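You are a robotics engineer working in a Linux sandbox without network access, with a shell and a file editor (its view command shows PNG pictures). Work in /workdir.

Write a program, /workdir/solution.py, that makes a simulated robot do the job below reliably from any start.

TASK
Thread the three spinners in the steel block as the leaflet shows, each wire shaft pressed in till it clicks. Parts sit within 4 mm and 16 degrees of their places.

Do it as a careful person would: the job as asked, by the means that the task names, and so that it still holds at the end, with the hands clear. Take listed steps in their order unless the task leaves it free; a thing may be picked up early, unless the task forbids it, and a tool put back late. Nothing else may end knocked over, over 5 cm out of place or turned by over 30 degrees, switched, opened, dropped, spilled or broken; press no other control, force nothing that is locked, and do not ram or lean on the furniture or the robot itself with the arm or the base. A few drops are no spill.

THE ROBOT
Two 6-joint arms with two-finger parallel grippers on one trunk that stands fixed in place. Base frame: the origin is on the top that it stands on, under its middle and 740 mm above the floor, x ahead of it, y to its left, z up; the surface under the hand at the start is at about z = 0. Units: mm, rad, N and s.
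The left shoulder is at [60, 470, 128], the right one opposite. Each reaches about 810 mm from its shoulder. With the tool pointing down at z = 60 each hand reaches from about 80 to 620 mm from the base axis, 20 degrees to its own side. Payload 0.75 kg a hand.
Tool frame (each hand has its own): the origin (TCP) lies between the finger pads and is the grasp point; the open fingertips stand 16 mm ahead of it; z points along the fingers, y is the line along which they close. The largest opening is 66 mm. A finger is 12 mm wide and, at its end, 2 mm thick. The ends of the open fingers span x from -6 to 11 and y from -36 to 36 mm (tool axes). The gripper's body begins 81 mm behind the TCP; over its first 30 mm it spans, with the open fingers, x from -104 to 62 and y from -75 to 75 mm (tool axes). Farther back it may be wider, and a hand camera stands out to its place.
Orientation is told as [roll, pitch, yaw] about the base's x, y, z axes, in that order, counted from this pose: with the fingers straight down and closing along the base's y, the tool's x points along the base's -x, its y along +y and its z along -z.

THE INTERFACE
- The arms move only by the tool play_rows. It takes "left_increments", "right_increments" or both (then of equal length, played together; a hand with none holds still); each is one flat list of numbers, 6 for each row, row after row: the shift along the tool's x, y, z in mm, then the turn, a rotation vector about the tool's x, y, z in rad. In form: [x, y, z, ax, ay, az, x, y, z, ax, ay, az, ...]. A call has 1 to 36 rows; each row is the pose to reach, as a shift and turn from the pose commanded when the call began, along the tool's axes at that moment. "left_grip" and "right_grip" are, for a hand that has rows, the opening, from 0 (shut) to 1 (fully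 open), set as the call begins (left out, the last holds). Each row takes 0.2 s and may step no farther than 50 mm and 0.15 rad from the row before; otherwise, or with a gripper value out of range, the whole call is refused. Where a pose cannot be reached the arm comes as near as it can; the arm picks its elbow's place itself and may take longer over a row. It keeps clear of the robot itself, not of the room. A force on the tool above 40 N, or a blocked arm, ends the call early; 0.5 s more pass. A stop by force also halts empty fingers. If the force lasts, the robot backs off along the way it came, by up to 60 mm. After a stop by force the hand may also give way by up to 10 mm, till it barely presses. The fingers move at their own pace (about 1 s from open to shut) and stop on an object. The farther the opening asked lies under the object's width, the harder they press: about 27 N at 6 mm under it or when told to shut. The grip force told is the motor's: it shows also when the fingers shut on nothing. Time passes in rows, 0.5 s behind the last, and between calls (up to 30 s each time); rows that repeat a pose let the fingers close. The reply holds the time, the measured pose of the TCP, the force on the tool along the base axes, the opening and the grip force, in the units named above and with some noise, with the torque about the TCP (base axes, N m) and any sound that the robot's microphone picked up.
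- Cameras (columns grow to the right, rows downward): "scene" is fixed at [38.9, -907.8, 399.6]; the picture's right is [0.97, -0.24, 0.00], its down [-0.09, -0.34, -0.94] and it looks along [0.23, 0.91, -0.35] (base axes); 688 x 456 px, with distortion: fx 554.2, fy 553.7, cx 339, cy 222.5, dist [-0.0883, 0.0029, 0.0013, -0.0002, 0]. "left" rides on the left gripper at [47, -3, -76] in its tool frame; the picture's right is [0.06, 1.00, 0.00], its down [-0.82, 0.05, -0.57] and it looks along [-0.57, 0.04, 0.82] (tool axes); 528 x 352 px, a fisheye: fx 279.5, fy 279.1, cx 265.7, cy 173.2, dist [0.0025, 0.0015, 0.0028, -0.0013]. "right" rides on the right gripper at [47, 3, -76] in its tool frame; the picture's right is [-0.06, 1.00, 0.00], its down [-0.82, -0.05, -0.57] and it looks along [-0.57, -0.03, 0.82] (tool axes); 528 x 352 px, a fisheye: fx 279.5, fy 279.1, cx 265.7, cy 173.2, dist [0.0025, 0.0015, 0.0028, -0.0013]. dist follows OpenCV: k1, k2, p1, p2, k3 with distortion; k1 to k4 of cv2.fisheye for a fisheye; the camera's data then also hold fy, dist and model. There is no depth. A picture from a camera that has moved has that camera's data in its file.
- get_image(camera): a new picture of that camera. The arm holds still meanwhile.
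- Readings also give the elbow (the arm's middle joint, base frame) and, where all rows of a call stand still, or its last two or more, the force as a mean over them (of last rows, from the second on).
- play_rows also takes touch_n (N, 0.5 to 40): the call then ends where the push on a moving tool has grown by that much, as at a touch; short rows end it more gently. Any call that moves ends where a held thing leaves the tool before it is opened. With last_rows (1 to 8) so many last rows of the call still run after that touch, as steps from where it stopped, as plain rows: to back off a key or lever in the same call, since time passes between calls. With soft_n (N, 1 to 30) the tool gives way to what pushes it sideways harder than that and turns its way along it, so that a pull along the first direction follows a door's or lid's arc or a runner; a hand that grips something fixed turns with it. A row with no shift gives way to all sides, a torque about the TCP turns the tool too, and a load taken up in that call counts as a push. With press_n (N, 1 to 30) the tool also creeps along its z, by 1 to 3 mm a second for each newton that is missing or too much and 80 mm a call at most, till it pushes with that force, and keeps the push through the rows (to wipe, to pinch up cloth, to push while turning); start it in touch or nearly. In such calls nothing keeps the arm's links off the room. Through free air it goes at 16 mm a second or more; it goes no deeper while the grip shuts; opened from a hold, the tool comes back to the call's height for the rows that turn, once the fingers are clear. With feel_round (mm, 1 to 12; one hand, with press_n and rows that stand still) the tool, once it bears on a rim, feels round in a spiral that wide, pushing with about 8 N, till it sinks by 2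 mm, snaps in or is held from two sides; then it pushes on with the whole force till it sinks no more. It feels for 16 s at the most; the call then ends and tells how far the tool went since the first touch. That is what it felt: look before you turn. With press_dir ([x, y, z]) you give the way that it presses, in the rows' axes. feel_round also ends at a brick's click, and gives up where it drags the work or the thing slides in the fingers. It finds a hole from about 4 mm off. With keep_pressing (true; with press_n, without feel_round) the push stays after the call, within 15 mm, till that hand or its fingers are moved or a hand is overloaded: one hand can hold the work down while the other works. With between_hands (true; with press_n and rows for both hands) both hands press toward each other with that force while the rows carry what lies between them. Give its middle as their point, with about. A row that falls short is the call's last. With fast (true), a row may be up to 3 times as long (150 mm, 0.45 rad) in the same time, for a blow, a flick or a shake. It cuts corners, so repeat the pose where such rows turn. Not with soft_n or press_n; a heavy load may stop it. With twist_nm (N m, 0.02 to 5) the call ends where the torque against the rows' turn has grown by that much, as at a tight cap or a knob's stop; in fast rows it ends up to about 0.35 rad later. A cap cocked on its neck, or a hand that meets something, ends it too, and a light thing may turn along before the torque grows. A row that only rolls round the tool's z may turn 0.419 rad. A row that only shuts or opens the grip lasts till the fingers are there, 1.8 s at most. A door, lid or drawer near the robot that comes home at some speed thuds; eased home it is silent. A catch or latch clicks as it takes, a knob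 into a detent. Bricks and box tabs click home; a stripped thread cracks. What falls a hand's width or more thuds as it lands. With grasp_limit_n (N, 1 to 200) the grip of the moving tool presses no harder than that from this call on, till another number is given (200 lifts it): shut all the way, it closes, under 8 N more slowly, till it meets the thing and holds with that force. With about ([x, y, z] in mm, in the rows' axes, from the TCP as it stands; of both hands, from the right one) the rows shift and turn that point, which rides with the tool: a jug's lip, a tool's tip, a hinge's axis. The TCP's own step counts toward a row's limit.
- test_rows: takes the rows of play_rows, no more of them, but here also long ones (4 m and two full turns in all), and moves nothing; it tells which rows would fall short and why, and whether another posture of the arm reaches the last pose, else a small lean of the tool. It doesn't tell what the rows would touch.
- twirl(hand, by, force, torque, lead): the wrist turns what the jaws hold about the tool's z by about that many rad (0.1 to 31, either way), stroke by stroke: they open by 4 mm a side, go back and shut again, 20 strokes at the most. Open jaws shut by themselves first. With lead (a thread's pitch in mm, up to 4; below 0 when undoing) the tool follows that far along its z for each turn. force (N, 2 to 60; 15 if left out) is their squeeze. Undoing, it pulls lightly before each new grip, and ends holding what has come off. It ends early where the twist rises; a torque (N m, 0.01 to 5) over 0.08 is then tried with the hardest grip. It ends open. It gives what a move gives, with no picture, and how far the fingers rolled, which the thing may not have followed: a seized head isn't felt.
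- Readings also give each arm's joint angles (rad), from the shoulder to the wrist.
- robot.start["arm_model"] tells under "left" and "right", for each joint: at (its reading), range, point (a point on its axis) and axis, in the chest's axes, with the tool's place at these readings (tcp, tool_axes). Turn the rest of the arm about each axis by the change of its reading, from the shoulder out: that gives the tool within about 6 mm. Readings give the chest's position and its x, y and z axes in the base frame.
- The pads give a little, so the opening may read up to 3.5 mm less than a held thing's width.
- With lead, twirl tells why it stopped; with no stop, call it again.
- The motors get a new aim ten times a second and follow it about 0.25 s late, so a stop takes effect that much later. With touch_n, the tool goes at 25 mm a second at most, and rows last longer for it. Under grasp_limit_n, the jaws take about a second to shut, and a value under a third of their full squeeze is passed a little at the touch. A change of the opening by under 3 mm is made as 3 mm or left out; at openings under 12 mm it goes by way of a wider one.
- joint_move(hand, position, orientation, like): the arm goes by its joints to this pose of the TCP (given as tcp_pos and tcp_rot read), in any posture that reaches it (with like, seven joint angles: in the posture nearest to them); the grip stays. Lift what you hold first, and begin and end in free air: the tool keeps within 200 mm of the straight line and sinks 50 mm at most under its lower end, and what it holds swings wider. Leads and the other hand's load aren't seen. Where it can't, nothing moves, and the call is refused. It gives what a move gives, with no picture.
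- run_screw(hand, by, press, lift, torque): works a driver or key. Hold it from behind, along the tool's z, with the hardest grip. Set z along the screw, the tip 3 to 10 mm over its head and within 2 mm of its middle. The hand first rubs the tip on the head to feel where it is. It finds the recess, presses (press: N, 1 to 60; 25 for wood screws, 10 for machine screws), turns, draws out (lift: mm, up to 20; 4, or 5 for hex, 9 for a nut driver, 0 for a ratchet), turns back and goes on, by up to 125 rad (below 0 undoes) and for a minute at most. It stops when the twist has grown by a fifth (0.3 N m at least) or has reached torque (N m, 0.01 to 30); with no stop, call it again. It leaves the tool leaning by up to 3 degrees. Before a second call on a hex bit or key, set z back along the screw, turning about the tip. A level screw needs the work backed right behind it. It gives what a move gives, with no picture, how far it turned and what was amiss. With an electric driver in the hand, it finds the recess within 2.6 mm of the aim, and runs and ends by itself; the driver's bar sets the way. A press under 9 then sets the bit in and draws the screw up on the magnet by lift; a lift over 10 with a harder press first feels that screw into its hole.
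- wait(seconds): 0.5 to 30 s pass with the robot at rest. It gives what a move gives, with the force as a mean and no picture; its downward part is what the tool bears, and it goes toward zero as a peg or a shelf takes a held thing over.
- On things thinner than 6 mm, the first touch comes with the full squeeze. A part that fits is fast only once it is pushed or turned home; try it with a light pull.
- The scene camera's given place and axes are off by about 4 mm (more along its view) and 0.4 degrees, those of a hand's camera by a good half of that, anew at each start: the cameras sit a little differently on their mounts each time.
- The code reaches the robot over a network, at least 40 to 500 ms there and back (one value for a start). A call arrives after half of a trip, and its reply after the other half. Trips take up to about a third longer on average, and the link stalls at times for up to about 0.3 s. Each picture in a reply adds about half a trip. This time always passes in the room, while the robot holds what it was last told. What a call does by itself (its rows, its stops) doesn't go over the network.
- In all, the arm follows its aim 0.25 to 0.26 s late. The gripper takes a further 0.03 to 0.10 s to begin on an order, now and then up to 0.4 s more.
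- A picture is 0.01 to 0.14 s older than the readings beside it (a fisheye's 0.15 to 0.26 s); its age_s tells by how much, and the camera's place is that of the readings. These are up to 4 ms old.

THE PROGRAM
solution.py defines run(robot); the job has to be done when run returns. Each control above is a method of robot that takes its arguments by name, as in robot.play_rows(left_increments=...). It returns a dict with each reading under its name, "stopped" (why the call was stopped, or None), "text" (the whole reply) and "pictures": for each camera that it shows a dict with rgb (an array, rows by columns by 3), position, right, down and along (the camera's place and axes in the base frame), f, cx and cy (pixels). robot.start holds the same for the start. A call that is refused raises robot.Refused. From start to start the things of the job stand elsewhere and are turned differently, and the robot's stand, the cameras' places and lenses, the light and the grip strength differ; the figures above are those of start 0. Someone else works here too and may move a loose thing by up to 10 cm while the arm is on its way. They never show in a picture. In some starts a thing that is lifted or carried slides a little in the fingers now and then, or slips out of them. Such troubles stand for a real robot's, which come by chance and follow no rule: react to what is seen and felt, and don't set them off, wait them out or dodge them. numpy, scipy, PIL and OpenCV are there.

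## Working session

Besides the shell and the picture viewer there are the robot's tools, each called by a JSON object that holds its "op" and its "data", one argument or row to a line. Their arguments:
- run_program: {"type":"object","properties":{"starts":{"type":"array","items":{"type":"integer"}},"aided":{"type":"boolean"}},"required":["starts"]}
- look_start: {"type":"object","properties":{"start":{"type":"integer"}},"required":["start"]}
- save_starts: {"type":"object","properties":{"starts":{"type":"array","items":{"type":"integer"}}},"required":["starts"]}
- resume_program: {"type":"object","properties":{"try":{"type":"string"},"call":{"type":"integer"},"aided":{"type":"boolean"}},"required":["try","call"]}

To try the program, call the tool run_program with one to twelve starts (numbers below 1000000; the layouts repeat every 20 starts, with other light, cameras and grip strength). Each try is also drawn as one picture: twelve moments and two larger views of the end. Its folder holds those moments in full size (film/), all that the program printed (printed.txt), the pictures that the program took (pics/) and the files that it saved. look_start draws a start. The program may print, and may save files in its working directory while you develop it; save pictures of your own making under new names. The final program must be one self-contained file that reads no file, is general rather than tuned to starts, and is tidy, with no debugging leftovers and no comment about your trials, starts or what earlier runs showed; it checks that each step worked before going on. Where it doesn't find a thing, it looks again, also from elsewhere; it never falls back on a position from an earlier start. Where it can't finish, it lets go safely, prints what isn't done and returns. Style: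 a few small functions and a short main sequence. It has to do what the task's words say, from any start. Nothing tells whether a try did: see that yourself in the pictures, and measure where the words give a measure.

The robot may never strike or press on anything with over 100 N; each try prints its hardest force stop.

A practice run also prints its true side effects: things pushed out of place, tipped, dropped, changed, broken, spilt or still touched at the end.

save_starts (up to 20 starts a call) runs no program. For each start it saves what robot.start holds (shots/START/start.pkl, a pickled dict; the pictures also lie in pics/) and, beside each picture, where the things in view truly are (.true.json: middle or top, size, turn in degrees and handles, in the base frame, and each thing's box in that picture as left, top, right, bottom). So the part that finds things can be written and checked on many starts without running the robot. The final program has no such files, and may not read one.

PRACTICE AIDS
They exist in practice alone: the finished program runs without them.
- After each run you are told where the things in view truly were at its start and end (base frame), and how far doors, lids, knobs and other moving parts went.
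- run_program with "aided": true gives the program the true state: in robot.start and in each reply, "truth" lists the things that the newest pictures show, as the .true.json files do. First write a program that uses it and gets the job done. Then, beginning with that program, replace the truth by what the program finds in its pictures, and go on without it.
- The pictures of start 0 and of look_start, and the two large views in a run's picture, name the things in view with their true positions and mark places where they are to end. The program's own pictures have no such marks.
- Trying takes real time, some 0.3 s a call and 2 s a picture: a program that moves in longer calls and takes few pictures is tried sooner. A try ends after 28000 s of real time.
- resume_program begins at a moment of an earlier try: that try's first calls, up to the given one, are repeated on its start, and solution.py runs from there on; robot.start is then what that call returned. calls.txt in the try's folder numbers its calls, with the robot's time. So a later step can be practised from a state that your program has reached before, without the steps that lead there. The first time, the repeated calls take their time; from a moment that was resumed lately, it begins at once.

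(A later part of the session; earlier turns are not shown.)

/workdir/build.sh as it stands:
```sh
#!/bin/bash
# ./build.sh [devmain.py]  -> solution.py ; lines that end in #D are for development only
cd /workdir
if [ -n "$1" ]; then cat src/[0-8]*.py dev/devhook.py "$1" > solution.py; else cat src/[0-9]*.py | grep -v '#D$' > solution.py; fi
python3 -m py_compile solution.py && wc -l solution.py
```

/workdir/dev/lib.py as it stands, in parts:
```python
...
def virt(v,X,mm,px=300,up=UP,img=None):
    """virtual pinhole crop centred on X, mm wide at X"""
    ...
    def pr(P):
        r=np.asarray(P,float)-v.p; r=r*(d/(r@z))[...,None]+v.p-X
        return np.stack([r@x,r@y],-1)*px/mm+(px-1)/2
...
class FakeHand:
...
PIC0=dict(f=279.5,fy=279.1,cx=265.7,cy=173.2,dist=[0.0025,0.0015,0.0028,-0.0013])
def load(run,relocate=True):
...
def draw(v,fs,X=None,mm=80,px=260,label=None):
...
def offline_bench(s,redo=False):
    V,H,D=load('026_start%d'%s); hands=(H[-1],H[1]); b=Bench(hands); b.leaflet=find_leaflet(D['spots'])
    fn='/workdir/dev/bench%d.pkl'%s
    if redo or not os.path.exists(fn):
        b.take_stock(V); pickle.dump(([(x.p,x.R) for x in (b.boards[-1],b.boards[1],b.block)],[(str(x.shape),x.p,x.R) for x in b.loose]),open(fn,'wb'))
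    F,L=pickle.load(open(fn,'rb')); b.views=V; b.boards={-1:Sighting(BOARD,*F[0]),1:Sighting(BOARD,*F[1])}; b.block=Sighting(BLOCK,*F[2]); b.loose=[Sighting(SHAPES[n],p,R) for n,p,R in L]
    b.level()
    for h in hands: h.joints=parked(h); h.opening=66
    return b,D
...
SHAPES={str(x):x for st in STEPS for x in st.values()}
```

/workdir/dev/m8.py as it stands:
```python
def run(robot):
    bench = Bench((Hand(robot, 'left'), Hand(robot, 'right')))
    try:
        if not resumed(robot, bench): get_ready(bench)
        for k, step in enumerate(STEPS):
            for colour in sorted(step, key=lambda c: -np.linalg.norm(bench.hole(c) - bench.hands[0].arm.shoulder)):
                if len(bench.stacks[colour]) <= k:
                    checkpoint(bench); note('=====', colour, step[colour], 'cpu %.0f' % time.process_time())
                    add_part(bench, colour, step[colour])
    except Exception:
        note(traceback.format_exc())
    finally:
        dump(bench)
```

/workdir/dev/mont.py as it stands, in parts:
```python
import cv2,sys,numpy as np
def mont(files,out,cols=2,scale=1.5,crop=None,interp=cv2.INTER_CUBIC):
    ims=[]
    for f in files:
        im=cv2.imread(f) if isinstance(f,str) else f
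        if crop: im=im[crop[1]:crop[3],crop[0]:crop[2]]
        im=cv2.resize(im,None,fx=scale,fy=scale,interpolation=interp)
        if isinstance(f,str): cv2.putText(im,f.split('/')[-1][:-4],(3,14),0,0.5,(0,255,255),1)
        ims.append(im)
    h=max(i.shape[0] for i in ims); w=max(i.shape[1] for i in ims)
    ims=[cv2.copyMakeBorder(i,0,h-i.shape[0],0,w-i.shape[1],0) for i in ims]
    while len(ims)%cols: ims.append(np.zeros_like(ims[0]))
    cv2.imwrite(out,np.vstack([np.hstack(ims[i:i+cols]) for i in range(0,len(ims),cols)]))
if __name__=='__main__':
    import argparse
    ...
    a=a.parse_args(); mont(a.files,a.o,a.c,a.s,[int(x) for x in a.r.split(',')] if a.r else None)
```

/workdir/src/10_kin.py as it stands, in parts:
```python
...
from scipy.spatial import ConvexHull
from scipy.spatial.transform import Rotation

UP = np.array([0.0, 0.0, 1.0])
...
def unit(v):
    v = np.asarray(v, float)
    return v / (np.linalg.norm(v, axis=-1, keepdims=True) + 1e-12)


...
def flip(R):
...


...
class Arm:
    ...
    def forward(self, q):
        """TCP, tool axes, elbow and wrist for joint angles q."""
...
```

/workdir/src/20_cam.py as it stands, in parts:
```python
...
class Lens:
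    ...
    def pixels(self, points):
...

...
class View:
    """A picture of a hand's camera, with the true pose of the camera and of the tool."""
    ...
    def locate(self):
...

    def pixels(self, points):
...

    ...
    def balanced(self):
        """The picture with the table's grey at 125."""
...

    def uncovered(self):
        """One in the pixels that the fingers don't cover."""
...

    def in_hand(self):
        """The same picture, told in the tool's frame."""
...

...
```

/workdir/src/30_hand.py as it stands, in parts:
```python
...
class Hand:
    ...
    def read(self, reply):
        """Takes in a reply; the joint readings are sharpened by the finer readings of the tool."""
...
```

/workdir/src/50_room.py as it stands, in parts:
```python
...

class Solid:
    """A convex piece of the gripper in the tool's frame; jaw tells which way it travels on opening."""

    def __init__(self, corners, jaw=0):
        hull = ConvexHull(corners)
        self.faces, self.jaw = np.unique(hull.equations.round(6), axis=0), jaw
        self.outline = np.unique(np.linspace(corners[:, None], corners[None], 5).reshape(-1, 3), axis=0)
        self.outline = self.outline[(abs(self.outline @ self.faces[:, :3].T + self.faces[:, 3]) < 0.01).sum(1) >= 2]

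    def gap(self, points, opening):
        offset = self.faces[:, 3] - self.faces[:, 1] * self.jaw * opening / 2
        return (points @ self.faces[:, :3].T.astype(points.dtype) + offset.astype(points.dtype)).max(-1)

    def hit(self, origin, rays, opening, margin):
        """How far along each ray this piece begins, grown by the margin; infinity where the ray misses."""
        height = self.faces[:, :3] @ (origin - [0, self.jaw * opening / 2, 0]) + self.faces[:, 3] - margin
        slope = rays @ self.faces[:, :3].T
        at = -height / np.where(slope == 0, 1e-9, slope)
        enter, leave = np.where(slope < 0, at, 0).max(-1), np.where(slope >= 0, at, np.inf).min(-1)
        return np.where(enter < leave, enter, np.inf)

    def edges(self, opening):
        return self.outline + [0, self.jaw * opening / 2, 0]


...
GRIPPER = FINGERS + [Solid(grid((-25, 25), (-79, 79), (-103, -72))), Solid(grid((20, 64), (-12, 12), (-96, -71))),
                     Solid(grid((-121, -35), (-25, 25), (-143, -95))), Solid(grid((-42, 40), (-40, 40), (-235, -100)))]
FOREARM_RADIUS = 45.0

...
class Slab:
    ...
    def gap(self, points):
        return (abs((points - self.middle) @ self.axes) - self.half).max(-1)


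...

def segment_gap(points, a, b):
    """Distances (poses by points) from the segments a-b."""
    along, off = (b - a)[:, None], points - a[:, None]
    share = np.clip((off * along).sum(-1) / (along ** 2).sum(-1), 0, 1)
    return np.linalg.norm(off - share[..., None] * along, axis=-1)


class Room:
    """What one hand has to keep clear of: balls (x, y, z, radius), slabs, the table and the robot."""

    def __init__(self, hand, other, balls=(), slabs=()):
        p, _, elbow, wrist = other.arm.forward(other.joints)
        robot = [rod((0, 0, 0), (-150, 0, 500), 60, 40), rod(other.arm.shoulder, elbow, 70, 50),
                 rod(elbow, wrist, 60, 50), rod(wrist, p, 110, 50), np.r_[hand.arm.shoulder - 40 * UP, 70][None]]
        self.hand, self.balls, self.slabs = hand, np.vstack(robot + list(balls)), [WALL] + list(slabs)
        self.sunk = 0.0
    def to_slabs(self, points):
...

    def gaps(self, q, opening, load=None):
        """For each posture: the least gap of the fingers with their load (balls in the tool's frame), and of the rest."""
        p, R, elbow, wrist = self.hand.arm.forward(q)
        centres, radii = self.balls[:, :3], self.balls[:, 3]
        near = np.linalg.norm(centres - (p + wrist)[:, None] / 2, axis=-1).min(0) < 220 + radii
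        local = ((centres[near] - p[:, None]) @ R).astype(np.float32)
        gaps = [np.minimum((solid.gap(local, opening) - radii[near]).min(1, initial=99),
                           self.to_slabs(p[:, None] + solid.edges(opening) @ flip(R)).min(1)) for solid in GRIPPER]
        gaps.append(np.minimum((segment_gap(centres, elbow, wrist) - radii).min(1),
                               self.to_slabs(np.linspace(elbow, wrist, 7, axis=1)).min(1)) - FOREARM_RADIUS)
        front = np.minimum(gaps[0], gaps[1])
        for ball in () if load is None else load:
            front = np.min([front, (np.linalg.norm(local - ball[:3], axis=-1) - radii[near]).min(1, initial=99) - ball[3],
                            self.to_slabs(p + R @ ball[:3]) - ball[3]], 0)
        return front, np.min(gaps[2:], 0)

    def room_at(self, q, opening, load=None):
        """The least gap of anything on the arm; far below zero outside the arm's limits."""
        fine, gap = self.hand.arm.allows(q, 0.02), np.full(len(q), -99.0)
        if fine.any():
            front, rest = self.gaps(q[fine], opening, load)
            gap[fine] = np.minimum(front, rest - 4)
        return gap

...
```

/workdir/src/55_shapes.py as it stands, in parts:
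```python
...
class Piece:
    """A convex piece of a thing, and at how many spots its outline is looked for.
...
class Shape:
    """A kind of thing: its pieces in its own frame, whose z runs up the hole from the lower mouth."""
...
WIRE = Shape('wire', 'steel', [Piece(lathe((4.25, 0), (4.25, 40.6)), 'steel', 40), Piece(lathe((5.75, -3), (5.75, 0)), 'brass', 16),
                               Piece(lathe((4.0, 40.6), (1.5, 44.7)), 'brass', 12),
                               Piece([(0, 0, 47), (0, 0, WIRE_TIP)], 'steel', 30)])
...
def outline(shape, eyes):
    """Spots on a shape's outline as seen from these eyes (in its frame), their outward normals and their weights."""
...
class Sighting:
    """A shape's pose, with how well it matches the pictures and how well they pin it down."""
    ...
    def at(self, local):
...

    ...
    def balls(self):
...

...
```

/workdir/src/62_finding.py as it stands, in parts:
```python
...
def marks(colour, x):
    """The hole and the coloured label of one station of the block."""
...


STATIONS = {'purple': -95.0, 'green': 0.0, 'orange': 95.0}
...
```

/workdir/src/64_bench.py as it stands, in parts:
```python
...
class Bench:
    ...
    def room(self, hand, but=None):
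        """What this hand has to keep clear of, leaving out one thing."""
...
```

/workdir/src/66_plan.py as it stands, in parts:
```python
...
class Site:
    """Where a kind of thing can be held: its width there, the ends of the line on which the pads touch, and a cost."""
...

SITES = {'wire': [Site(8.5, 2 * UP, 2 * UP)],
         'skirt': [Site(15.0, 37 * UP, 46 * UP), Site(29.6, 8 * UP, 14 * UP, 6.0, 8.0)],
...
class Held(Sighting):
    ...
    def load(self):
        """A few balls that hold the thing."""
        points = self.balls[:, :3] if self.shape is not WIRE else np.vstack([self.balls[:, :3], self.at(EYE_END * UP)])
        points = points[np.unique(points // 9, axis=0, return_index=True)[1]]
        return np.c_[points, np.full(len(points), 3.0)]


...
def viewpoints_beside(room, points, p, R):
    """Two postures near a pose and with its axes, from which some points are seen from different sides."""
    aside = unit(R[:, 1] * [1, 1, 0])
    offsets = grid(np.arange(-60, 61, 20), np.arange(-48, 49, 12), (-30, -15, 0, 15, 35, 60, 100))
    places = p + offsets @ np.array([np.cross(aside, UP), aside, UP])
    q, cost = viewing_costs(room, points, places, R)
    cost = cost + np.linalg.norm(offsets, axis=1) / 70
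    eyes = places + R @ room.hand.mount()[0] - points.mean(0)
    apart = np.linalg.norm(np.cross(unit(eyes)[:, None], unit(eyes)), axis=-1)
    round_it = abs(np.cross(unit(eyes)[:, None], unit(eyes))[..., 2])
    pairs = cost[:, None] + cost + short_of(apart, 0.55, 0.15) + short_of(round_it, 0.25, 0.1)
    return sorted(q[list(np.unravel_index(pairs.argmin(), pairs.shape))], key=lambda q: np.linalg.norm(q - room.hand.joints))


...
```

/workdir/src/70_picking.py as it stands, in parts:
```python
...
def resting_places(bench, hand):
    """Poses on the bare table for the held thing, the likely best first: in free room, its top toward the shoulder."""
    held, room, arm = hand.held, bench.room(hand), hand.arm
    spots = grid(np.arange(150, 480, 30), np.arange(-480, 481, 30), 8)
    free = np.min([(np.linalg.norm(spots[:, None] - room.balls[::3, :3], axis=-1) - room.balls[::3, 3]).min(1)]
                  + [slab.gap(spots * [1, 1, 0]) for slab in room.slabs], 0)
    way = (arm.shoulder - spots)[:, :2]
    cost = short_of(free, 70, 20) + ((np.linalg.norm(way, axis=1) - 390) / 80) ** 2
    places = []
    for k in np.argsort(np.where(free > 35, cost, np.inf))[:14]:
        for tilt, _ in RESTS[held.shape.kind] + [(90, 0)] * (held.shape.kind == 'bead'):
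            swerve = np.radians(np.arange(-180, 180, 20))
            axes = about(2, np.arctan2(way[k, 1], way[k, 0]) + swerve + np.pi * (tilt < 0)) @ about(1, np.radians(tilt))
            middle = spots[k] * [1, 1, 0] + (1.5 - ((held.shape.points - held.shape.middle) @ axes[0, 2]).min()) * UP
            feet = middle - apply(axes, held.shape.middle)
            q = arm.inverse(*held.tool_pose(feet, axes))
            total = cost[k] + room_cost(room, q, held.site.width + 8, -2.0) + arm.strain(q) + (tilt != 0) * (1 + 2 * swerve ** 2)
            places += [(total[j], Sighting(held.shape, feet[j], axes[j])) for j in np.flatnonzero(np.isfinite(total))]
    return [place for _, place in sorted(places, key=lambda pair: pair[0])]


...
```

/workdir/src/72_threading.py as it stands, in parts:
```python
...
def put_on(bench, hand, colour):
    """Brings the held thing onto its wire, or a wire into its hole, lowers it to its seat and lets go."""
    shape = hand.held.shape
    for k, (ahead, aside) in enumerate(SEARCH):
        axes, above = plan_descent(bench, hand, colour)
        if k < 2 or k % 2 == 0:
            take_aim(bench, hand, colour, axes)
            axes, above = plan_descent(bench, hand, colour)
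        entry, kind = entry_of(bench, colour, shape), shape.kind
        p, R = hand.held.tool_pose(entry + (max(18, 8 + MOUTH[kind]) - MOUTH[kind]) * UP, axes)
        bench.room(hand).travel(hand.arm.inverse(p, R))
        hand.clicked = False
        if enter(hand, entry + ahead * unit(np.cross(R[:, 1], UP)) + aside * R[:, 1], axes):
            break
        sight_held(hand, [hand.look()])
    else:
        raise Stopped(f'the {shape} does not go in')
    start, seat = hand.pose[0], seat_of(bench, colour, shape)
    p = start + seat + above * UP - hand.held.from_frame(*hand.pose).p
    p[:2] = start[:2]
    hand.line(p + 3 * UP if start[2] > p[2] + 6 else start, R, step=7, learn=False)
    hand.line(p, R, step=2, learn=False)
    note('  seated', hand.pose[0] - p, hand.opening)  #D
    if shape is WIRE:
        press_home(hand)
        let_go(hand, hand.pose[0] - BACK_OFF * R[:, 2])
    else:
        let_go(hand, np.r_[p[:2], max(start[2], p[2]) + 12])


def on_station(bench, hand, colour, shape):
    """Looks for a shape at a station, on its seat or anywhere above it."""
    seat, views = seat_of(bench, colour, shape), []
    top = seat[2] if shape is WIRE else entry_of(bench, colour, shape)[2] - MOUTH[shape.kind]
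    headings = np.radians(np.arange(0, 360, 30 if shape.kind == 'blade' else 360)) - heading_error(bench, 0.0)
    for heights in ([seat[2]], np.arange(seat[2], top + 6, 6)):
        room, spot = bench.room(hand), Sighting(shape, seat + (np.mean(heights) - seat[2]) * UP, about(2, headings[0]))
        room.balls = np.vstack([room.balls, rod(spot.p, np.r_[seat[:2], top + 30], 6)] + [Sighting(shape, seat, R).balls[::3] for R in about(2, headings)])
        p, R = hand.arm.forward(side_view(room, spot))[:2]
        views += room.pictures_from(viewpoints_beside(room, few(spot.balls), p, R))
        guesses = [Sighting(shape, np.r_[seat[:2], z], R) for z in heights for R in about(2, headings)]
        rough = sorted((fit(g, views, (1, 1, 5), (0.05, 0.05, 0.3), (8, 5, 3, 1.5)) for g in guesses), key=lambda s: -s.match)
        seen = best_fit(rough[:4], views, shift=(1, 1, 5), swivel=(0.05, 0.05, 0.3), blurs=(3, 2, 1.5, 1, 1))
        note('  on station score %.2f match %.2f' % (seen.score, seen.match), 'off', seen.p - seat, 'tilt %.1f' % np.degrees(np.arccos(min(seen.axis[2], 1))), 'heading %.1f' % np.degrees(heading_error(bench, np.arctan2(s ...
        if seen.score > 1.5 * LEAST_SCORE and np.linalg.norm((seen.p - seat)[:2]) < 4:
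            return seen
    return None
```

```bash
cd /workdir && python3 - <<'E'
def sub(f,a,b):
    s=open(f).read(); assert a in s,(f,a); open(f,'w').write(s.replace(a,b,1))
sub('/workdir/src/72_threading.py','''np.r_[p[:2], max(start[2], p[2]) + 12])''','''start + 26 * UP)''')
sub('/workdir/src/72_threading.py','''np.r_[seat[:2], top + 30], 6)]''','''np.r_[seat[:2], top + 5], 6)]''')
E
./build.sh dev/m8.py; cd dev; timeout 570 python3 -m cProfile -o /tmp/prof dry.py 9 2>&1 | tail; python3 -c "
import pstats; p=pstats.Stats('/tmp/prof'); p.sort_stats('cumtime').print_stats(32)" | cut -c1-150 | tail -36
```

```text
1765 solution.py
9
   210s calls 485 pics 147 t 1120
   brass weight@orange: no free way ['put_on', 'take_aim', 'pictures_from', 'travel', 'route']

   ncalls  tottime  percall  cumtime  percall filename:lineno(function)
    547/1    0.004    0.000  211.867  211.867 {built-in method builtins.exec}
        1    0.001    0.001  211.867  211.867 dry.py:1(<module>)
       19    0.001    0.000  210.077   11.057 solution.py:1695(add_part)
     9991   21.602    0.002  199.883    0.020 solution.py:549(gaps)
  1742717  130.593    0.000  130.593    0.000 {method 'reduce' of 'numpy.ufunc' objects}
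     3198    0.084    0.000  120.045    0.038 solution.py:565(room_at)
       19    0.002    0.000  100.172    5.272 solution.py:1630(put_on)
      166    0.004    0.000   96.684    0.582 solution.py:595(travel)
      166    0.036    0.000   95.838    0.577 solution.py:573(route)
     2958    0.071    0.000   93.299    0.032 solution.py:579(free)
       19    0.001    0.000   92.629    4.875 solution.py:1578(take_aim)
      176    0.265    0.002   92.298    0.524 solution.py:606(shortest_way)
     2782    0.044    0.000   90.683    0.033 solution.py:590(<lambda>)
       56    0.001    0.000   89.626    1.600 solution.py:598(pictures_from)
       19    0.001    0.000   89.409    4.706 solution.py:1524(fetch)
  1023586    0.412    0.000   85.193    0.000 {method 'max' of 'numpy.ndarray' objects}
     7832    0.192    0.000   80.717    0.010 solution.py:1215(room_cost)
    80888   13.905    0.000   79.220    0.001 solution.py:484(gap)
       49    0.242    0.005   78.716    1.606 solution.py:1291(plan_grasp)
      859    0.014    0.000   57.380    0.067 solution.py:1243(best_descent)
      859    0.221    0.000   57.350    0.067 solution.py:1224(descents)
      894    0.011    0.000   51.611    0.058 solution.py:1277(cost)
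       19    0.001    0.000   44.970    2.367 solution.py:1514(best_grasp)
       19    0.002    0.000   44.396    2.337 solution.py:1458(pick_up)
       19    0.001    0.000   43.372    2.283 solution.py:1439(look_and_plan)
   155855    1.398    0.000   32.870    0.000 solution.py:545(to_slabs)
   935130    9.169    0.000   29.654    0.000 solution.py:521(gap)
     9991   13.014    0.001   28.190    0.003 solution.py:528(segment_gap)
       74    0.027    0.000   26.807    0.362 solution.py:1338(viewing_costs)
       56    0.021    0.000   24.534    0.438 solution.py:1355(viewpoints_beside)
```

{"op": "run_program", "data": {
  "starts": [9]
}}

```text
start 9: the program ran to its end; ended at 155 s after 75 calls; force stops 0; side effects: none; picture: runs/027_start9/film.png
truly, at the start (base frame, mm): steel threading block middle [331.0, -10.0, 11.0], turned 166.0 degrees; spinner skirt middle [266.0, 299.0, 36.0], turned -100.0 degrees; brass bullet weight middle [303.0, 200.0, 25.0], turned 59.0 degrees; spinner bead middle [232.0, -376.0, 26.0], turned -96.0 degrees; spinner bead middle [241.0, -284.0, 26.0], turned -96.0 degrees; spinner blade middle [340.0, -329.0, 17.0], turned 2.0 degrees; spinner bead middle [290.0, -312.0, 26.0], turned -96.0 degrees; spinner skirt middle [350.0, 166.0, 41.0], turned -83.0 degrees; brass bullet weight middle [342.0, 354.0, 7.0], turned 177.0 degrees; spinner bead middle [286.0, -358.0, 26.0], turned -96.0 degrees; spinner blade middle [430.0, -370.0, 9.0], turned 58.0 degrees; spinner bead middle [246.0, -238.0, 26.0], turned -96.0 degrees; spinner skirt middle [378.0, 410.0, 12.0], turned -26.0 degrees; brass bullet weight middle [354.0, 287.0, 25.0], turned 12.0 degrees; spinner bead middle [295.0, -267.0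, 26.0], turned -96.0 degrees; spinner blade middle [281.0, -387.0, 17.0], turned 143.0 degrees
truly, at the end (base frame, mm): steel threading block middle [331.0, -10.0, 11.0], turned 166.0 degrees; spinner skirt middle [266.0, 299.0, 36.0], turned -100.0 degrees; brass bullet weight middle [303.0, 200.0, 25.0], turned 59.0 degrees; spinner bead middle [232.0, -376.0, 26.0], turned -96.0 degrees; spinner bead middle [241.0, -284.0, 26.0], turned -96.0 degrees; spinner blade middle [340.0, -329.0, 17.0], turned 2.0 degrees; spinner bead middle [290.0, -312.0, 26.0], turned -96.0 degrees; spinner skirt middle [350.0, 166.0, 41.0], turned -83.0 degrees; brass bullet weight middle [342.0, 354.0, 7.0], turned 177.0 degrees; spinner bead middle [286.0, -358.0, 26.0], turned -96.0 degrees; spinner blade middle [430.0, -370.0, 9.0], turned 58.0 degrees; spinner bead middle [246.0, -238.0, 26.0], turned -96.0 degrees; spinner skirt middle [378.0, 410.0, 12.0], turned -26.0 degrees; brass bullet weight middle [354.0, 287.0, 25.0], turned 12.0 degrees; spinner bead middle [295.0, -267.0, 26.0], turned -96.0 degrees; spinner blade middle [281.0, -387.0, 17.0], turned 143.0 degrees
```

```bash
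cd /workdir && cat runs/027_start9/log.txt | cut -c1-220; cat >> dev/lib.py <<'E'
def load2(run):
    D=pickle.load(open(f'/workdir/runs/{run}/D.pkl','rb')); files=[f for f in sorted(glob.glob(f'/workdir/runs/{run}/pics/*.png'),key=lambda f:int(os.path.basename(f).split('_')[0])) if not os.path.basename(f).startswith('000_')]
    files=files[len(files)-len(D['shots']):]; H={}
    for s,d in D['last']['hands'].items():
        h=H[s]=FakeHand(s,PIC0); h.errors,h.mounts,h.grey=d['errors'],d['mounts'],d['grey']; h.lens.__dict__.update(d['lens']); h.arm.__dict__.update(d['arm'])
    def view(n,pose=None):
        d=D['shots'][n]; v=View.__new__(View); v.__dict__.update(d); v.hand=H[d['side']]; v.lens=v.hand.lens; v.even=v.clear=None; v.rgb=cv2.imread(files[n])[...,::-1]; v.number=n; v.locate(); v.uncovered()
        if pose: v.p,v.R,v.tool_p,v.tool_R=pose
        return v
    def fitted(k):
        f=D['fits'][k]; kind,colour=f['shape'].split()
        shape=Shape('hole',colour,marks(colour,STATIONS[colour])) if kind=='hole' else Shape('tip',colour,[Piece(f['points'],'steel',30)]) if kind=='tip' else SHAPES[colour+' '+kind]
        s=Sighting(shape,f['p'],f['R']); s.score=f['score']; return s,[view(v[0],v[1:]) for v in f['views']]
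    D['view'],D['fitted'],D['H']=view,fitted,H
    return D
E
cat > dev/show.py <<'E'
"""show.py run fit-numbers... -> pics/show.png"""
from lib import *
ims=[]
for a in sys.argv[1:]:
    if '_' in a: D=load2(a); continue
    s,vs=D['fitted'](int(a)); mm=max(1.5*np.ptp(s.shape.points,axis=0).max(),45); mm=min(mm,110)
    X=s.middle if s.shape is not WIRE else s.at((0,0,30))
    ims+=[draw(v,s,X,mm,250,'#%s v%d %s'%(a,v.number,s.shape.kind)) for v in vs[-4:]]
mont(ims,'/workdir/pics/show.png',min(len(ims),6),1)
E
```

```text
  110 ready: misfit 0.28 446 19
  110 ===== purple steel wire cpu 18
  110  plan left steel wire at [411.4 302.0  31.1] tilt 0 cost 2.0 w8 op22 lean 50 slant 50 pad [ 8.0 16.0]
  140   sharpen steel wire score 0.24 match 0.55 moved [-2.0 -0.8  1.2] turned 1.5 tilt 1.1 low 29.2 #0
  140   replanned left steel wire at [408.9 301.0  32.3] tilt 1 cost 2.1 w8 op22 lean 50 slant 51 pad [ 8.0 16.0]
  151   shut 10.9 off [ 0.2 -0.2  0.3] [-0.0 -0.2  0.2]
  155 Traceback (most recent call last):
  File "solution.py", line 1761, in run
    add_part(bench, colour, step[colour])
    ~~~~~~~~^^^^^^^^^^^^^^^^^^^^^^^^^^^^^
  File "solution.py", line 1696, in add_part
    hand = fetch(bench, colour, shape)
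  File "solution.py", line 1546, in fetch
    pick_up(bench, grasp, onward(grasp.hand))
    ~~~~~~~^^^^^^^^^^^^^^^^^^^^^^^^^^^^^^^^^^
  File "solution.py", line 1462, in pick_up
    hand.held = close_on(bench, grasp)
                ~~~~~~~~^^^^^^^^^^^^^^
  File "solution.py", line 1433, in close_on
    raise Stopped(f'the fingers missed the {grasp.thing.shape}')
<run_path>.Stopped: the fingers missed the steel wire
```

```bash
cd /workdir/dev && python3 show.py 027_start9 0 && python3 - <<'E'
from lib import *
D=load2('027_start9')
s,vs=D['fitted'](0)
mont([v.rgb[...,::-1].copy() for v in vs]+[draw(v,s,s.at((0,0,20)),70,352) for v in vs],'/workdir/pics/show.png',2,1.3)
for l in D['log'][-12:]: print(l['t'],l['op'],l['gf'],l['F'])
E
```

```text
110.2 66.0 0.0 [-6.7  -2.3  -9.9   0.18 -0.34  0.07]
129.7 21.8 0.0 [ 7.   -3.2   9.    0.2   0.29  0.04]
137.1 21.8 0.2 [20.4  -1.8  -3.5   0.04  0.3  -0.12]
139.6 21.8 0.0 [22.9  -3.4  -3.   -0.09  0.3  -0.11]
142.9 21.8 0.0 [ 3.8  -0.8   4.8   0.12  0.29 -0.16]
144.7 21.8 0.1 [22.3  -3.   -3.3   0.02  0.31 -0.14]
146.5 21.8 0.1 [21.4  -3.4  -3.4   0.03  0.29 -0.12]
148.0 21.8 0.1 [21.3  -3.7  -4.1   0.05  0.29 -0.16]
149.6 21.8 0.1 [21.2  -2.9  -5.1   0.08  0.31 -0.13]
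151.4 10.9 31.2 [13.6  -2.8  -0.2   0.05  0.26 -0.17]
152.7 21.8 0.0 [ 4.8  -1.8  -3.1  -0.02 -0.05  0.01]
154.7 21.8 0.0 [-21.4    3.8    1.5    0.06  -0.35   0.12]
```

View /workdir/pics/show.png

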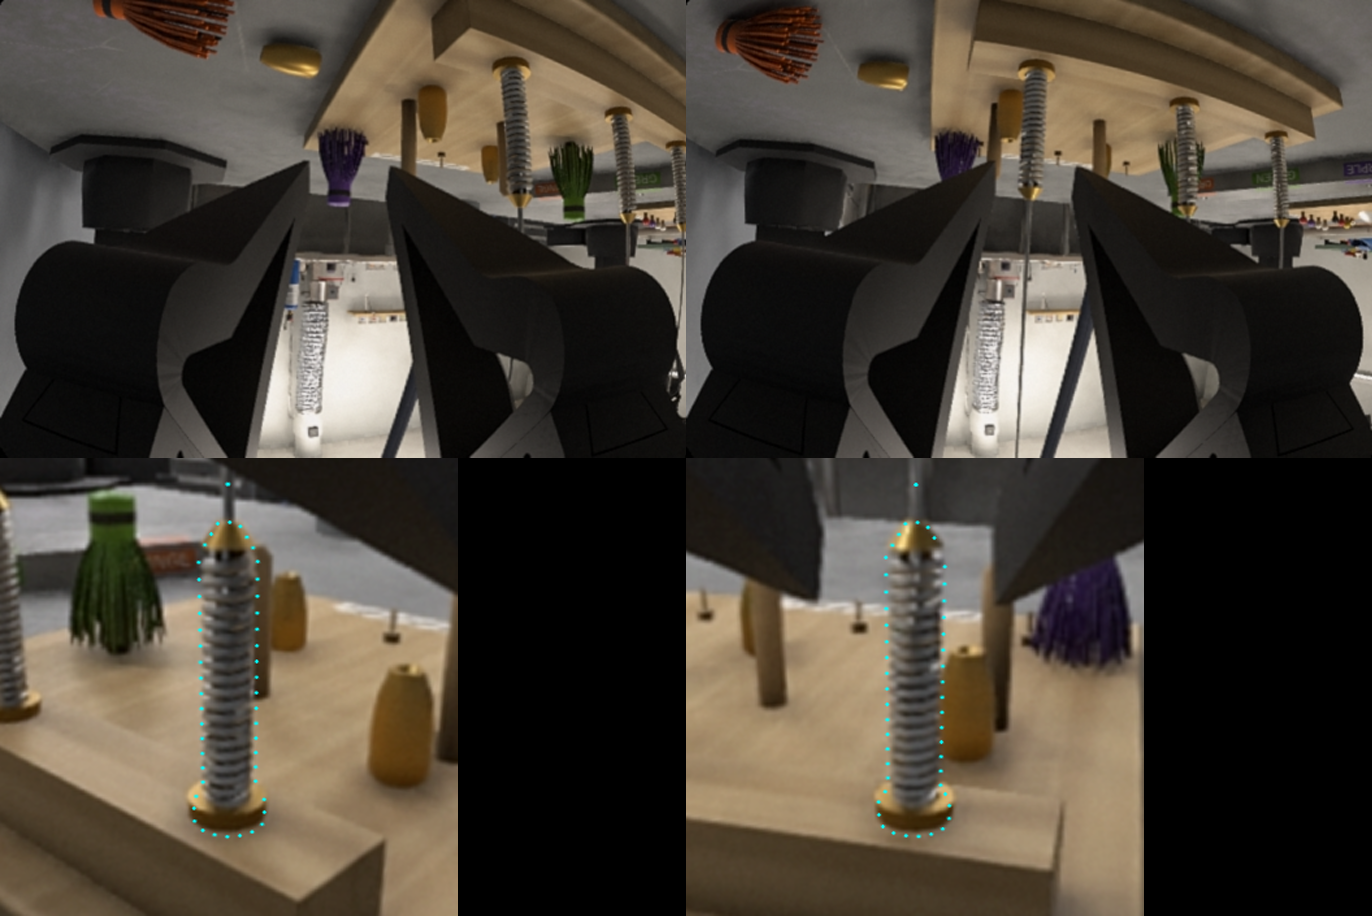

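```bash
cd /workdir/dev && cat > t33.py <<'E'
from lib import *
ims=[]
for s in range(0,12,2):
    V,H,D=load('026_start%d'%s)
    for side in (-1,1):
        vs=[v for v in V if v.hand.side==side]; v=vs[0].in_hand(); img=np.percentile([x.balanced() for x in vs],70,axis=0).astype(np.uint8)
        for jaw in (1,-1):
            X=np.array([2,jaw*v.opening/2,14.]); im,pr=virt(v,X,30,200,up=np.array([-.8,0,-.6]),img=np.clip(img*1.5,0,255).astype(np.uint8))
            for x in (-5,9.5):
                for y in (0,3): cv2.circle(im,tuple((pr([x,jaw*(v.opening/2+y),16])*16).astype(int)),24,(255,255,0),-1,cv2.LINE_AA,4)
            cv2.putText(im,'%d %d %s'%(s,side,H[side].errors[6:9].round(1)),(2,11),0,.35,(0,255,255),1); ims.append(im)
mont(ims,'/workdir/pics/show.png',8,1)
E
python3 t33.py
```

```text
(no output)
```

View /workdir/pics/show.png

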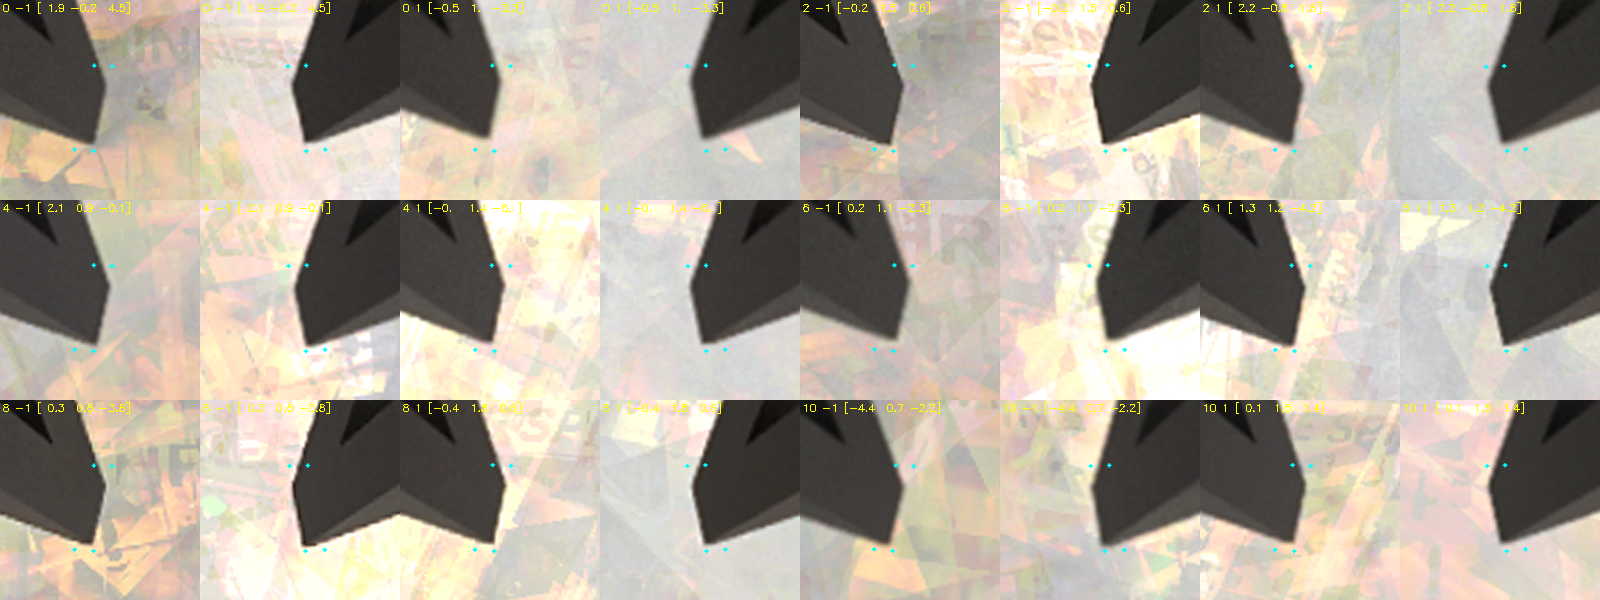

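```bash
cd /workdir && python3 - <<'E'
def sub(f,a,b):
    s=open(f).read(); assert a in s,(f,a); open(f,'w').write(s.replace(a,b,1))
f='/workdir/src/50_room.py'
sub(f,'''        return (points @ self.faces[:, :3].T.astype(points.dtype) + offset.astype(points.dtype)).max(-1)
''','''        return highest(self.faces[:, :3], offset, points)
''')
sub(f,'''class Solid:''','''def highest(normals, offsets, points):
    """How far each point lies outside the farthest of some planes."""
    heights = normals.astype(points.dtype) @ points.reshape(-1, 3).T
    heights += offsets.astype(points.dtype)[:, None]
    return heights.max(0).reshape(points.shape[:-1])


class Solid:''')
sub(f,'''        return (abs((points - self.middle) @ self.axes) - self.half).max(-1)
''','''        normals = np.vstack([self.axes.T, -self.axes.T])
        return highest(normals, -normals @ self.middle - np.tile(self.half, 2), points)
''')
s=open(f).read(); a=s.index('def segment_gap'); b=s.index('class Room')
s=s[:a]+s[b:]
a=s.index('    def gaps('); b=s.index('    def room_at')
s=s[:a]+'''    def to_balls(self, points, balls):
        return (cdist(points.reshape(-1, 3), balls[:, :3]) - balls[:, 3]).min(1, initial=99).reshape(points.shape[:-1])

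    def gaps(self, q, opening, load=None):
        """For each posture: the least gap of the fingers with their load (points in the tool's frame), and of the rest."""
        p, R, elbow, wrist = self.hand.arm.forward(q)
        near = self.balls[cdist((p + wrist) / 2, self.balls[:, :3]).min(0) < 220 + self.balls[:, 3]]
        local, radii = ((near[:, :3] - p[:, None]) @ R).astype(np.float32), near[:, 3].astype(np.float32)
        gaps = [np.minimum((solid.gap(local, opening) - radii).min(1, initial=99),
                           self.to_slabs(p[:, None] + solid.edges(opening) @ flip(R)).min(1)) for solid in GRIPPER]
        forearm = np.linspace(elbow, wrist, 9, axis=1)
        gaps.append(np.minimum(self.to_balls(forearm, self.balls[self.balls[:, 2] + self.balls[:, 3] > 60]),
                               self.to_slabs(forearm)).min(1) - FOREARM_RADIUS)
        front = np.minimum(gaps[0], gaps[1])
        if load is not None:
            points = p[:, None] + load @ flip(R)
            front = np.minimum(front, np.minimum(self.to_balls(points, near), self.to_slabs(points)).min(1) - LOAD_RADIUS)
        return front, np.min(gaps[2:], 0)

'''+s[b:]
s=s.replace('FOREARM_RADIUS = 45.0','FOREARM_RADIUS, LOAD_RADIUS = 47.0, 3.0')
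open(f,'w').write(s)
sub('/workdir/src/10_kin.py','from scipy.spatial.transform','from scipy.spatial.distance import cdist\nfrom scipy.spatial.transform')
f='/workdir/src/66_plan.py'
sub(f,'''        """A few balls that hold the thing."""''','''        """A few points spread over the thing."""''')
sub(f,'''        points = points[np.unique(points // 9, axis=0, return_index=True)[1]]
        return np.c_[points, np.full(len(points), 3.0)]
''','''        return points[np.unique(points // 9, axis=0, return_index=True)[1]]
''')
sub(f,'''    for ball in () if load is None else load:
        seen &= np.linalg.norm(np.cross(rays, ball[:3] - eye), axis=-1) > ball[3] + 3
''','''    if load is not None:
        seen &= (((load - eye) ** 2).sum(1) - (rays @ (load - eye).T) ** 2).min(-1) > (LOAD_RADIUS + 3) ** 2
''')
sub(f,"Site(8.5, 2 * UP, 2 * UP)","Site(8.5, 4.5 * UP, 4.5 * UP)")
sub(f,'''    apart = np.linalg.norm(np.cross(unit(eyes)[:, None], unit(eyes)), axis=-1)
    round_it = abs(np.cross(unit(eyes)[:, None], unit(eyes))[..., 2])
''','''    x, y, _ = unit(eyes).T
    apart, round_it = cdist(unit(eyes), unit(eyes)), abs(np.outer(x, y) - np.outer(y, x))
''')
sub('/workdir/src/70_picking.py','''    free = np.min([(np.linalg.norm(spots[:, None] - room.balls[::3, :3], axis=-1) - room.balls[::3, 3]).min(1)]
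                  + [slab.gap(spots * [1, 1, 0]) for slab in room.slabs], 0)''','''    free = np.min([room.to_balls(spots, room.balls)] + [slab.gap(spots) for slab in room.slabs], 0)''')
E
./build.sh dev/m8.py; cd dev; timeout 570 python3 -m cProfile -o /tmp/prof dry.py 9 2>&1 | tail; python3 -c "
import pstats; p=pstats.Stats('/tmp/prof'); p.sort_stats('tottime').print_stats(8)" | cut -c1-150 | tail -12
```

```text
1768 solution.py
9
   61s calls 484 pics 147 t 1119
   brass weight@orange: no free way ['put_on', 'take_aim', 'pictures_from', 'travel', 'route']

   ncalls  tottime  percall  cumtime  percall filename:lineno(function)
   650272   10.209    0.000   14.349    0.000 solution.py:476(highest)
    22809    9.966    0.000    9.966    0.000 {built-in method scipy.spatial._distance_pybind.cdist_euclidean}
  1090447    6.716    0.000    6.716    0.000 {method 'reduce' of 'numpy.ufunc' objects}
    10250    5.117    0.000   51.049    0.005 solution.py:554(gaps)
    12503    3.994    0.000   14.209    0.001 solution.py:551(to_balls)
   567312    2.793    0.000   16.771    0.000 solution.py:529(gap)
```

{"op": "run_program", "data": {
  "starts": [9]
}}

```text
start 9: the program ran to its end; ended at 294 s after 169 calls; force stops 0; side effects: none; picture: runs/028_start9/film.png
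truly, at the start (base frame, mm): steel threading block middle [331.0, -10.0, 11.0], turned 166.0 degrees; spinner skirt middle [266.0, 299.0, 36.0], turned -100.0 degrees; brass bullet weight middle [303.0, 200.0, 25.0], turned 59.0 degrees; spinner bead middle [232.0, -376.0, 26.0], turned -96.0 degrees; spinner bead middle [241.0, -284.0, 26.0], turned -96.0 degrees; spinner blade middle [340.0, -329.0, 17.0], turned 2.0 degrees; spinner bead middle [290.0, -312.0, 26.0], turned -96.0 degrees; spinner skirt middle [350.0, 166.0, 41.0], turned -83.0 degrees; brass bullet weight middle [342.0, 354.0, 7.0], turned 177.0 degrees; spinner bead middle [286.0, -358.0, 26.0], turned -96.0 degrees; spinner blade middle [430.0, -370.0, 9.0], turned 58.0 degrees; spinner bead middle [246.0, -238.0, 26.0], turned -96.0 degrees; spinner skirt middle [378.0, 410.0, 12.0], turned -26.0 degrees; brass bullet weight middle [354.0, 287.0, 25.0], turned 12.0 degrees; spinner bead middle [295.0, -267.0, 26.0], turned -96.0 degrees; spinner blade middle [281.0, -387.0, 17.0], turned 143.0 degrees
truly, at the end (base frame, mm): steel threading block middle [331.0, -10.0, 11.0], turned 166.0 degrees; spinner skirt middle [266.0, 299.0, 36.0], turned -100.0 degrees; brass bullet weight middle [303.0, 200.0, 25.0], turned 59.0 degrees; spinner bead middle [232.0, -376.0, 26.0], turned -96.0 degrees; spinner bead middle [241.0, -284.0, 26.0], turned -96.0 degrees; spinner blade middle [340.0, -329.0, 17.0], turned 2.0 degrees; spinner bead middle [290.0, -312.0, 26.0], turned -96.0 degrees; spinner skirt middle [350.0, 166.0, 41.0], turned -83.0 degrees; brass bullet weight middle [342.0, 354.0, 7.0], turned 177.0 degrees; spinner bead middle [286.0, -358.0, 26.0], turned -96.0 degrees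; spinner blade middle [430.0, -370.0, 9.0], turned 58.0 degrees; spinner bead middle [246.0, -238.0, 26.0], turned -96.0 degrees; spinner skirt middle [378.0, 410.0, 12.0], turned -26.0 degrees; brass bullet weight middle [354.0, 287.0, 25.0], turned 12.0 degrees; spinner bead middle [295.0, -267.0, 26.0], turned -96.0 degrees; spinner blade middle [281.0, -387.0, 17.0], turned 143.0 degrees
```

```bash
cd /workdir && cat runs/028_start9/log.txt | cut -c1-200 | head -150
```

```text
  110 ready: misfit 0.25 430 19
  110 ===== purple steel wire cpu 17
  110  plan left steel wire at [411.5 302.1  31.1] tilt 1 cost 2.0 w8 op22 lean 45 slant 45 pad [ 8.0 16.0]
  137   sharpen steel wire score 0.35 match 0.66 moved [-1.4 -0.4  1.7] turned 2.1 tilt 1.4 low 29.7 #0
  137   replanned left steel wire at [409.5 301.5  32.8] tilt 1 cost 2.1 w8 op22 lean 45 slant 46 pad [ 8.0 16.0]
  148   shut 6.5 off [ 0.9 -0.1  0.5] [ 0.0 -0.1 -0.0]
  150   held score 0.32 match 0.74 moved [3.1 0.4 0.8] turned [-0.9 15.4  0.9] y 0.16 lean 60 op 6.5 #1
  150   descent cost 1.8 heading -60 above 1
  161   held score 0.29 match 0.76 moved [-0.4  0.3 -0.0] turned [ 0.1 -1.6  0.2] y 0.47 lean 59 op 6.5 #2
  161   target match 0.56 moved [-0.4  1.5  1.6] spread [0.2 0.1 0.1] #3
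  161   descent cost 2.1 heading -60 above 1
  168   hover [ 0.2 -0.0  3.3]
  170    depth 1.5 [ 0.2 -0.1  0.3]
  172    depth 4.5 [ 0.4 -0.2  2.8]
  174   held score 0.29 match 0.75 moved [-0.2  0.0  0.1] turned [0.2 0.1 0.1] y 0.55 lean 59 op 6.5 #4
  174   descent cost 2.2 heading -60 above 1
  179   held score 0.31 match 0.76 moved [-0.1 -0.0  0.0] turned [-0.1 -0.9  0.4] y 0.51 lean 58 op 6.5 #5
  179   target match 0.62 moved [ 0.1 -0.4 -0.2] spread [0.3 0.2 0.1] #6
  179   descent cost 2.2 heading -54 above 1
  192   hover [0.6 0.4 2.9]
  194    depth 1.5 [ 0.5 -0.9  1.5]
  196    depth 4.5 [ 0.5 -1.1  3.2]
  198   held score 0.30 match 0.75 moved [0.0 0.1 0.1] turned [0.0 0.0 0.2] y 0.57 lean 58 op 6.5 #7
  198   descent cost 2.2 heading -54 above 1
  203   held score 0.33 match 0.79 moved [-0.1 -0.0  0.0] turned [-0.0  0.0 -0.2] y 0.56 lean 58 op 6.5 #8
  203   target match 0.58 moved [-0.4  0.5  0.5] spread [0.2 0.1 0.1] #9
  203   descent cost 2.0 heading -60 above 1
  210   hover [ 0.2 -0.4  3.4]
  212    depth 1.5 [ 0.2 -0.1 -0.0]
  214    depth 4.5 [ 0.6 -0.4  2.7]
  216   held score 0.31 match 0.75 moved [-0.1  0.0 -0.0] turned [-0.0  0.1  0.2] y 0.58 lean 58 op 6.5 #10
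  216   descent cost 2.1 heading -60 above 1
  223   hover [ 0.2 -0.3  2.9]
  225    depth 1.5 [0.4 0.2 0.1]
  227    depth 4.5 [ 0.5  0.7 -0.1]
  229    depth 8 [0.8 0.1 3.2]
  231   held score 0.28 match 0.74 moved [ 0.0 -0.1  0.0] turned [-0.0  0.6  0.2] y 0.51 lean 59 op 6.5 #11
  231   descent cost 2.2 heading -54 above 1
  236   held score 0.32 match 0.78 moved [-0.0  0.0 -0.0] turned [ 0.1 -0.1  0.6] y 0.56 lean 59 op 6.5 #12
  236   target match 0.60 moved [0.2 0.1 0.0] spread [0.2 0.1 0.1] #13
  236   descent cost 2.1 heading -54 above 1
  246   hover [ 0.7 -0.1  3.4]
  248    depth 1.5 [-0.1 -0.6  1.4]
  250    depth 4.5 [ 0.1 -0.5  3.2]
  252   held score 0.30 match 0.75 moved [-0.0  0.1  0.0] turned [ 0.0  0.2 -0.0] y 0.63 lean 59 op 6.5 #14
  252   descent cost 2.1 heading -54 above 1
  259   hover [-0.3  0.4  2.1]
  261    depth 1.5 [-0.1 -1.0  0.9]
  263    depth 4.5 [0.5 0.5 0.8]
  265    depth 8 [ 0.2 -0.9  2.1]
  265   held score 0.28 match 0.75 moved [-0.0 -0.0 -0.0] turned [0.0 0.3 0.1] y 0.60 lean 59 op 6.5 #15
  265    apart [0.8 0.3 0.0]
  269   seated [ 0.7 -0.6  4.6] 6.5
  270    push 4 [ 0.0  0.0 -0.4] [-0.1 -0.1  0.0] F [1.2 1.1 4.0] raw 12 False
  271    push 7 [-0.1 -0.1 -0.4] [ 0.3 -0.2 -0.3] F [-3.4  2.2  3.8] raw 11 False
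  272    push 10 [-0.1 -0.1 -0.5] [ 0.2 -0.3 -0.3] F [-0.9  3.1  9.4] raw 16 False
  274    push 13 [ 0.0 -0.1 -0.6] [ 0.1 -0.3 -0.2] F [-2.5  2.9  9.7] raw 16 False
  275    push 16 [-0.1  0.3 -1.6] [ 0.2 -0.1 -0.1] F [ 0.5 -0.9 11.5] raw 19 False
  276    push 19 [-0.2  0.3 -1.9] [ 0.2 -0.4 -0.3] F [ 1.2  0.3 18.2] raw 25 False
  277    push 22 [-0.2  0.2 -2.0] [ 0.3 -0.5 -0.3] F [-0.1  1.1 17.7] raw 25 False
  278    push 25 [-0.3  0.3 -2.2] [ 0.2 -0.0 -0.1] F [-0.3  0.5 19.8] raw 27 False
  280    push 28 [-0.4  0.3 -2.4] [ 0.4 -0.1 -0.3] F [-4.4  0.9 23.5] raw 30 False
  281    push 31 [-0.5  0.2 -2.6] [ 0.4 -0.5 -0.5] F [-4.9  4.5 30.1] raw 37 False
  290   on station score 0.03 match 0.47 off [ 1.1 -1.6 -0.8] tilt 1.9 heading -21.2 #16
  294   on station score 0.03 match 0.46 off [ 1.2 -1.5 -0.7] tilt 1.6 heading -27.8 #17
  294 Traceback (most recent call last):
  File "solution.py", line 1764, in run
    add_part(bench, colour, step[colour])
    ~~~~~~~~^^^^^^^^^^^^^^^^^^^^^^^^^^^^^
  File "solution.py", line 1703, in add_part
    raise Stopped('not on station')
<run_path>.Stopped: not on station
```

```bash
cd /workdir/dev && python3 - <<'E'
from lib import *
D=load2('028_start9'); ims=[]
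for k in (1,15):
    s,vs=D['fitted'](k); v=vs[0]; im=v.balanced()[...,::-1].copy(); im=cv2.resize(im,None,fx=2,fy=2,interpolation=cv2.INTER_CUBIC)
    sp,nr,w=outline(s.shape,((v.p-s.p)@s.R)[None])
    for u,ww in zip(v.pixels(s.at(sp[0])),w[0]):
        if ww>0: cv2.circle(im,tuple(((u*2+.5)*16).astype(int)),16,(255,255,0),-1,cv2.LINE_AA,4)
    ims.append(im[:,378:678])
s,vs=D['fitted'](17)
ims.append(np.vstack([np.hstack([draw(v,s,s.at((0,0,20)),75,352) for v in vs[k:k+2]]) for k in (0,2)]))
cv2.imwrite('/workdir/pics/show.png',np.hstack(ims))
E
```

```text
(no output)
```

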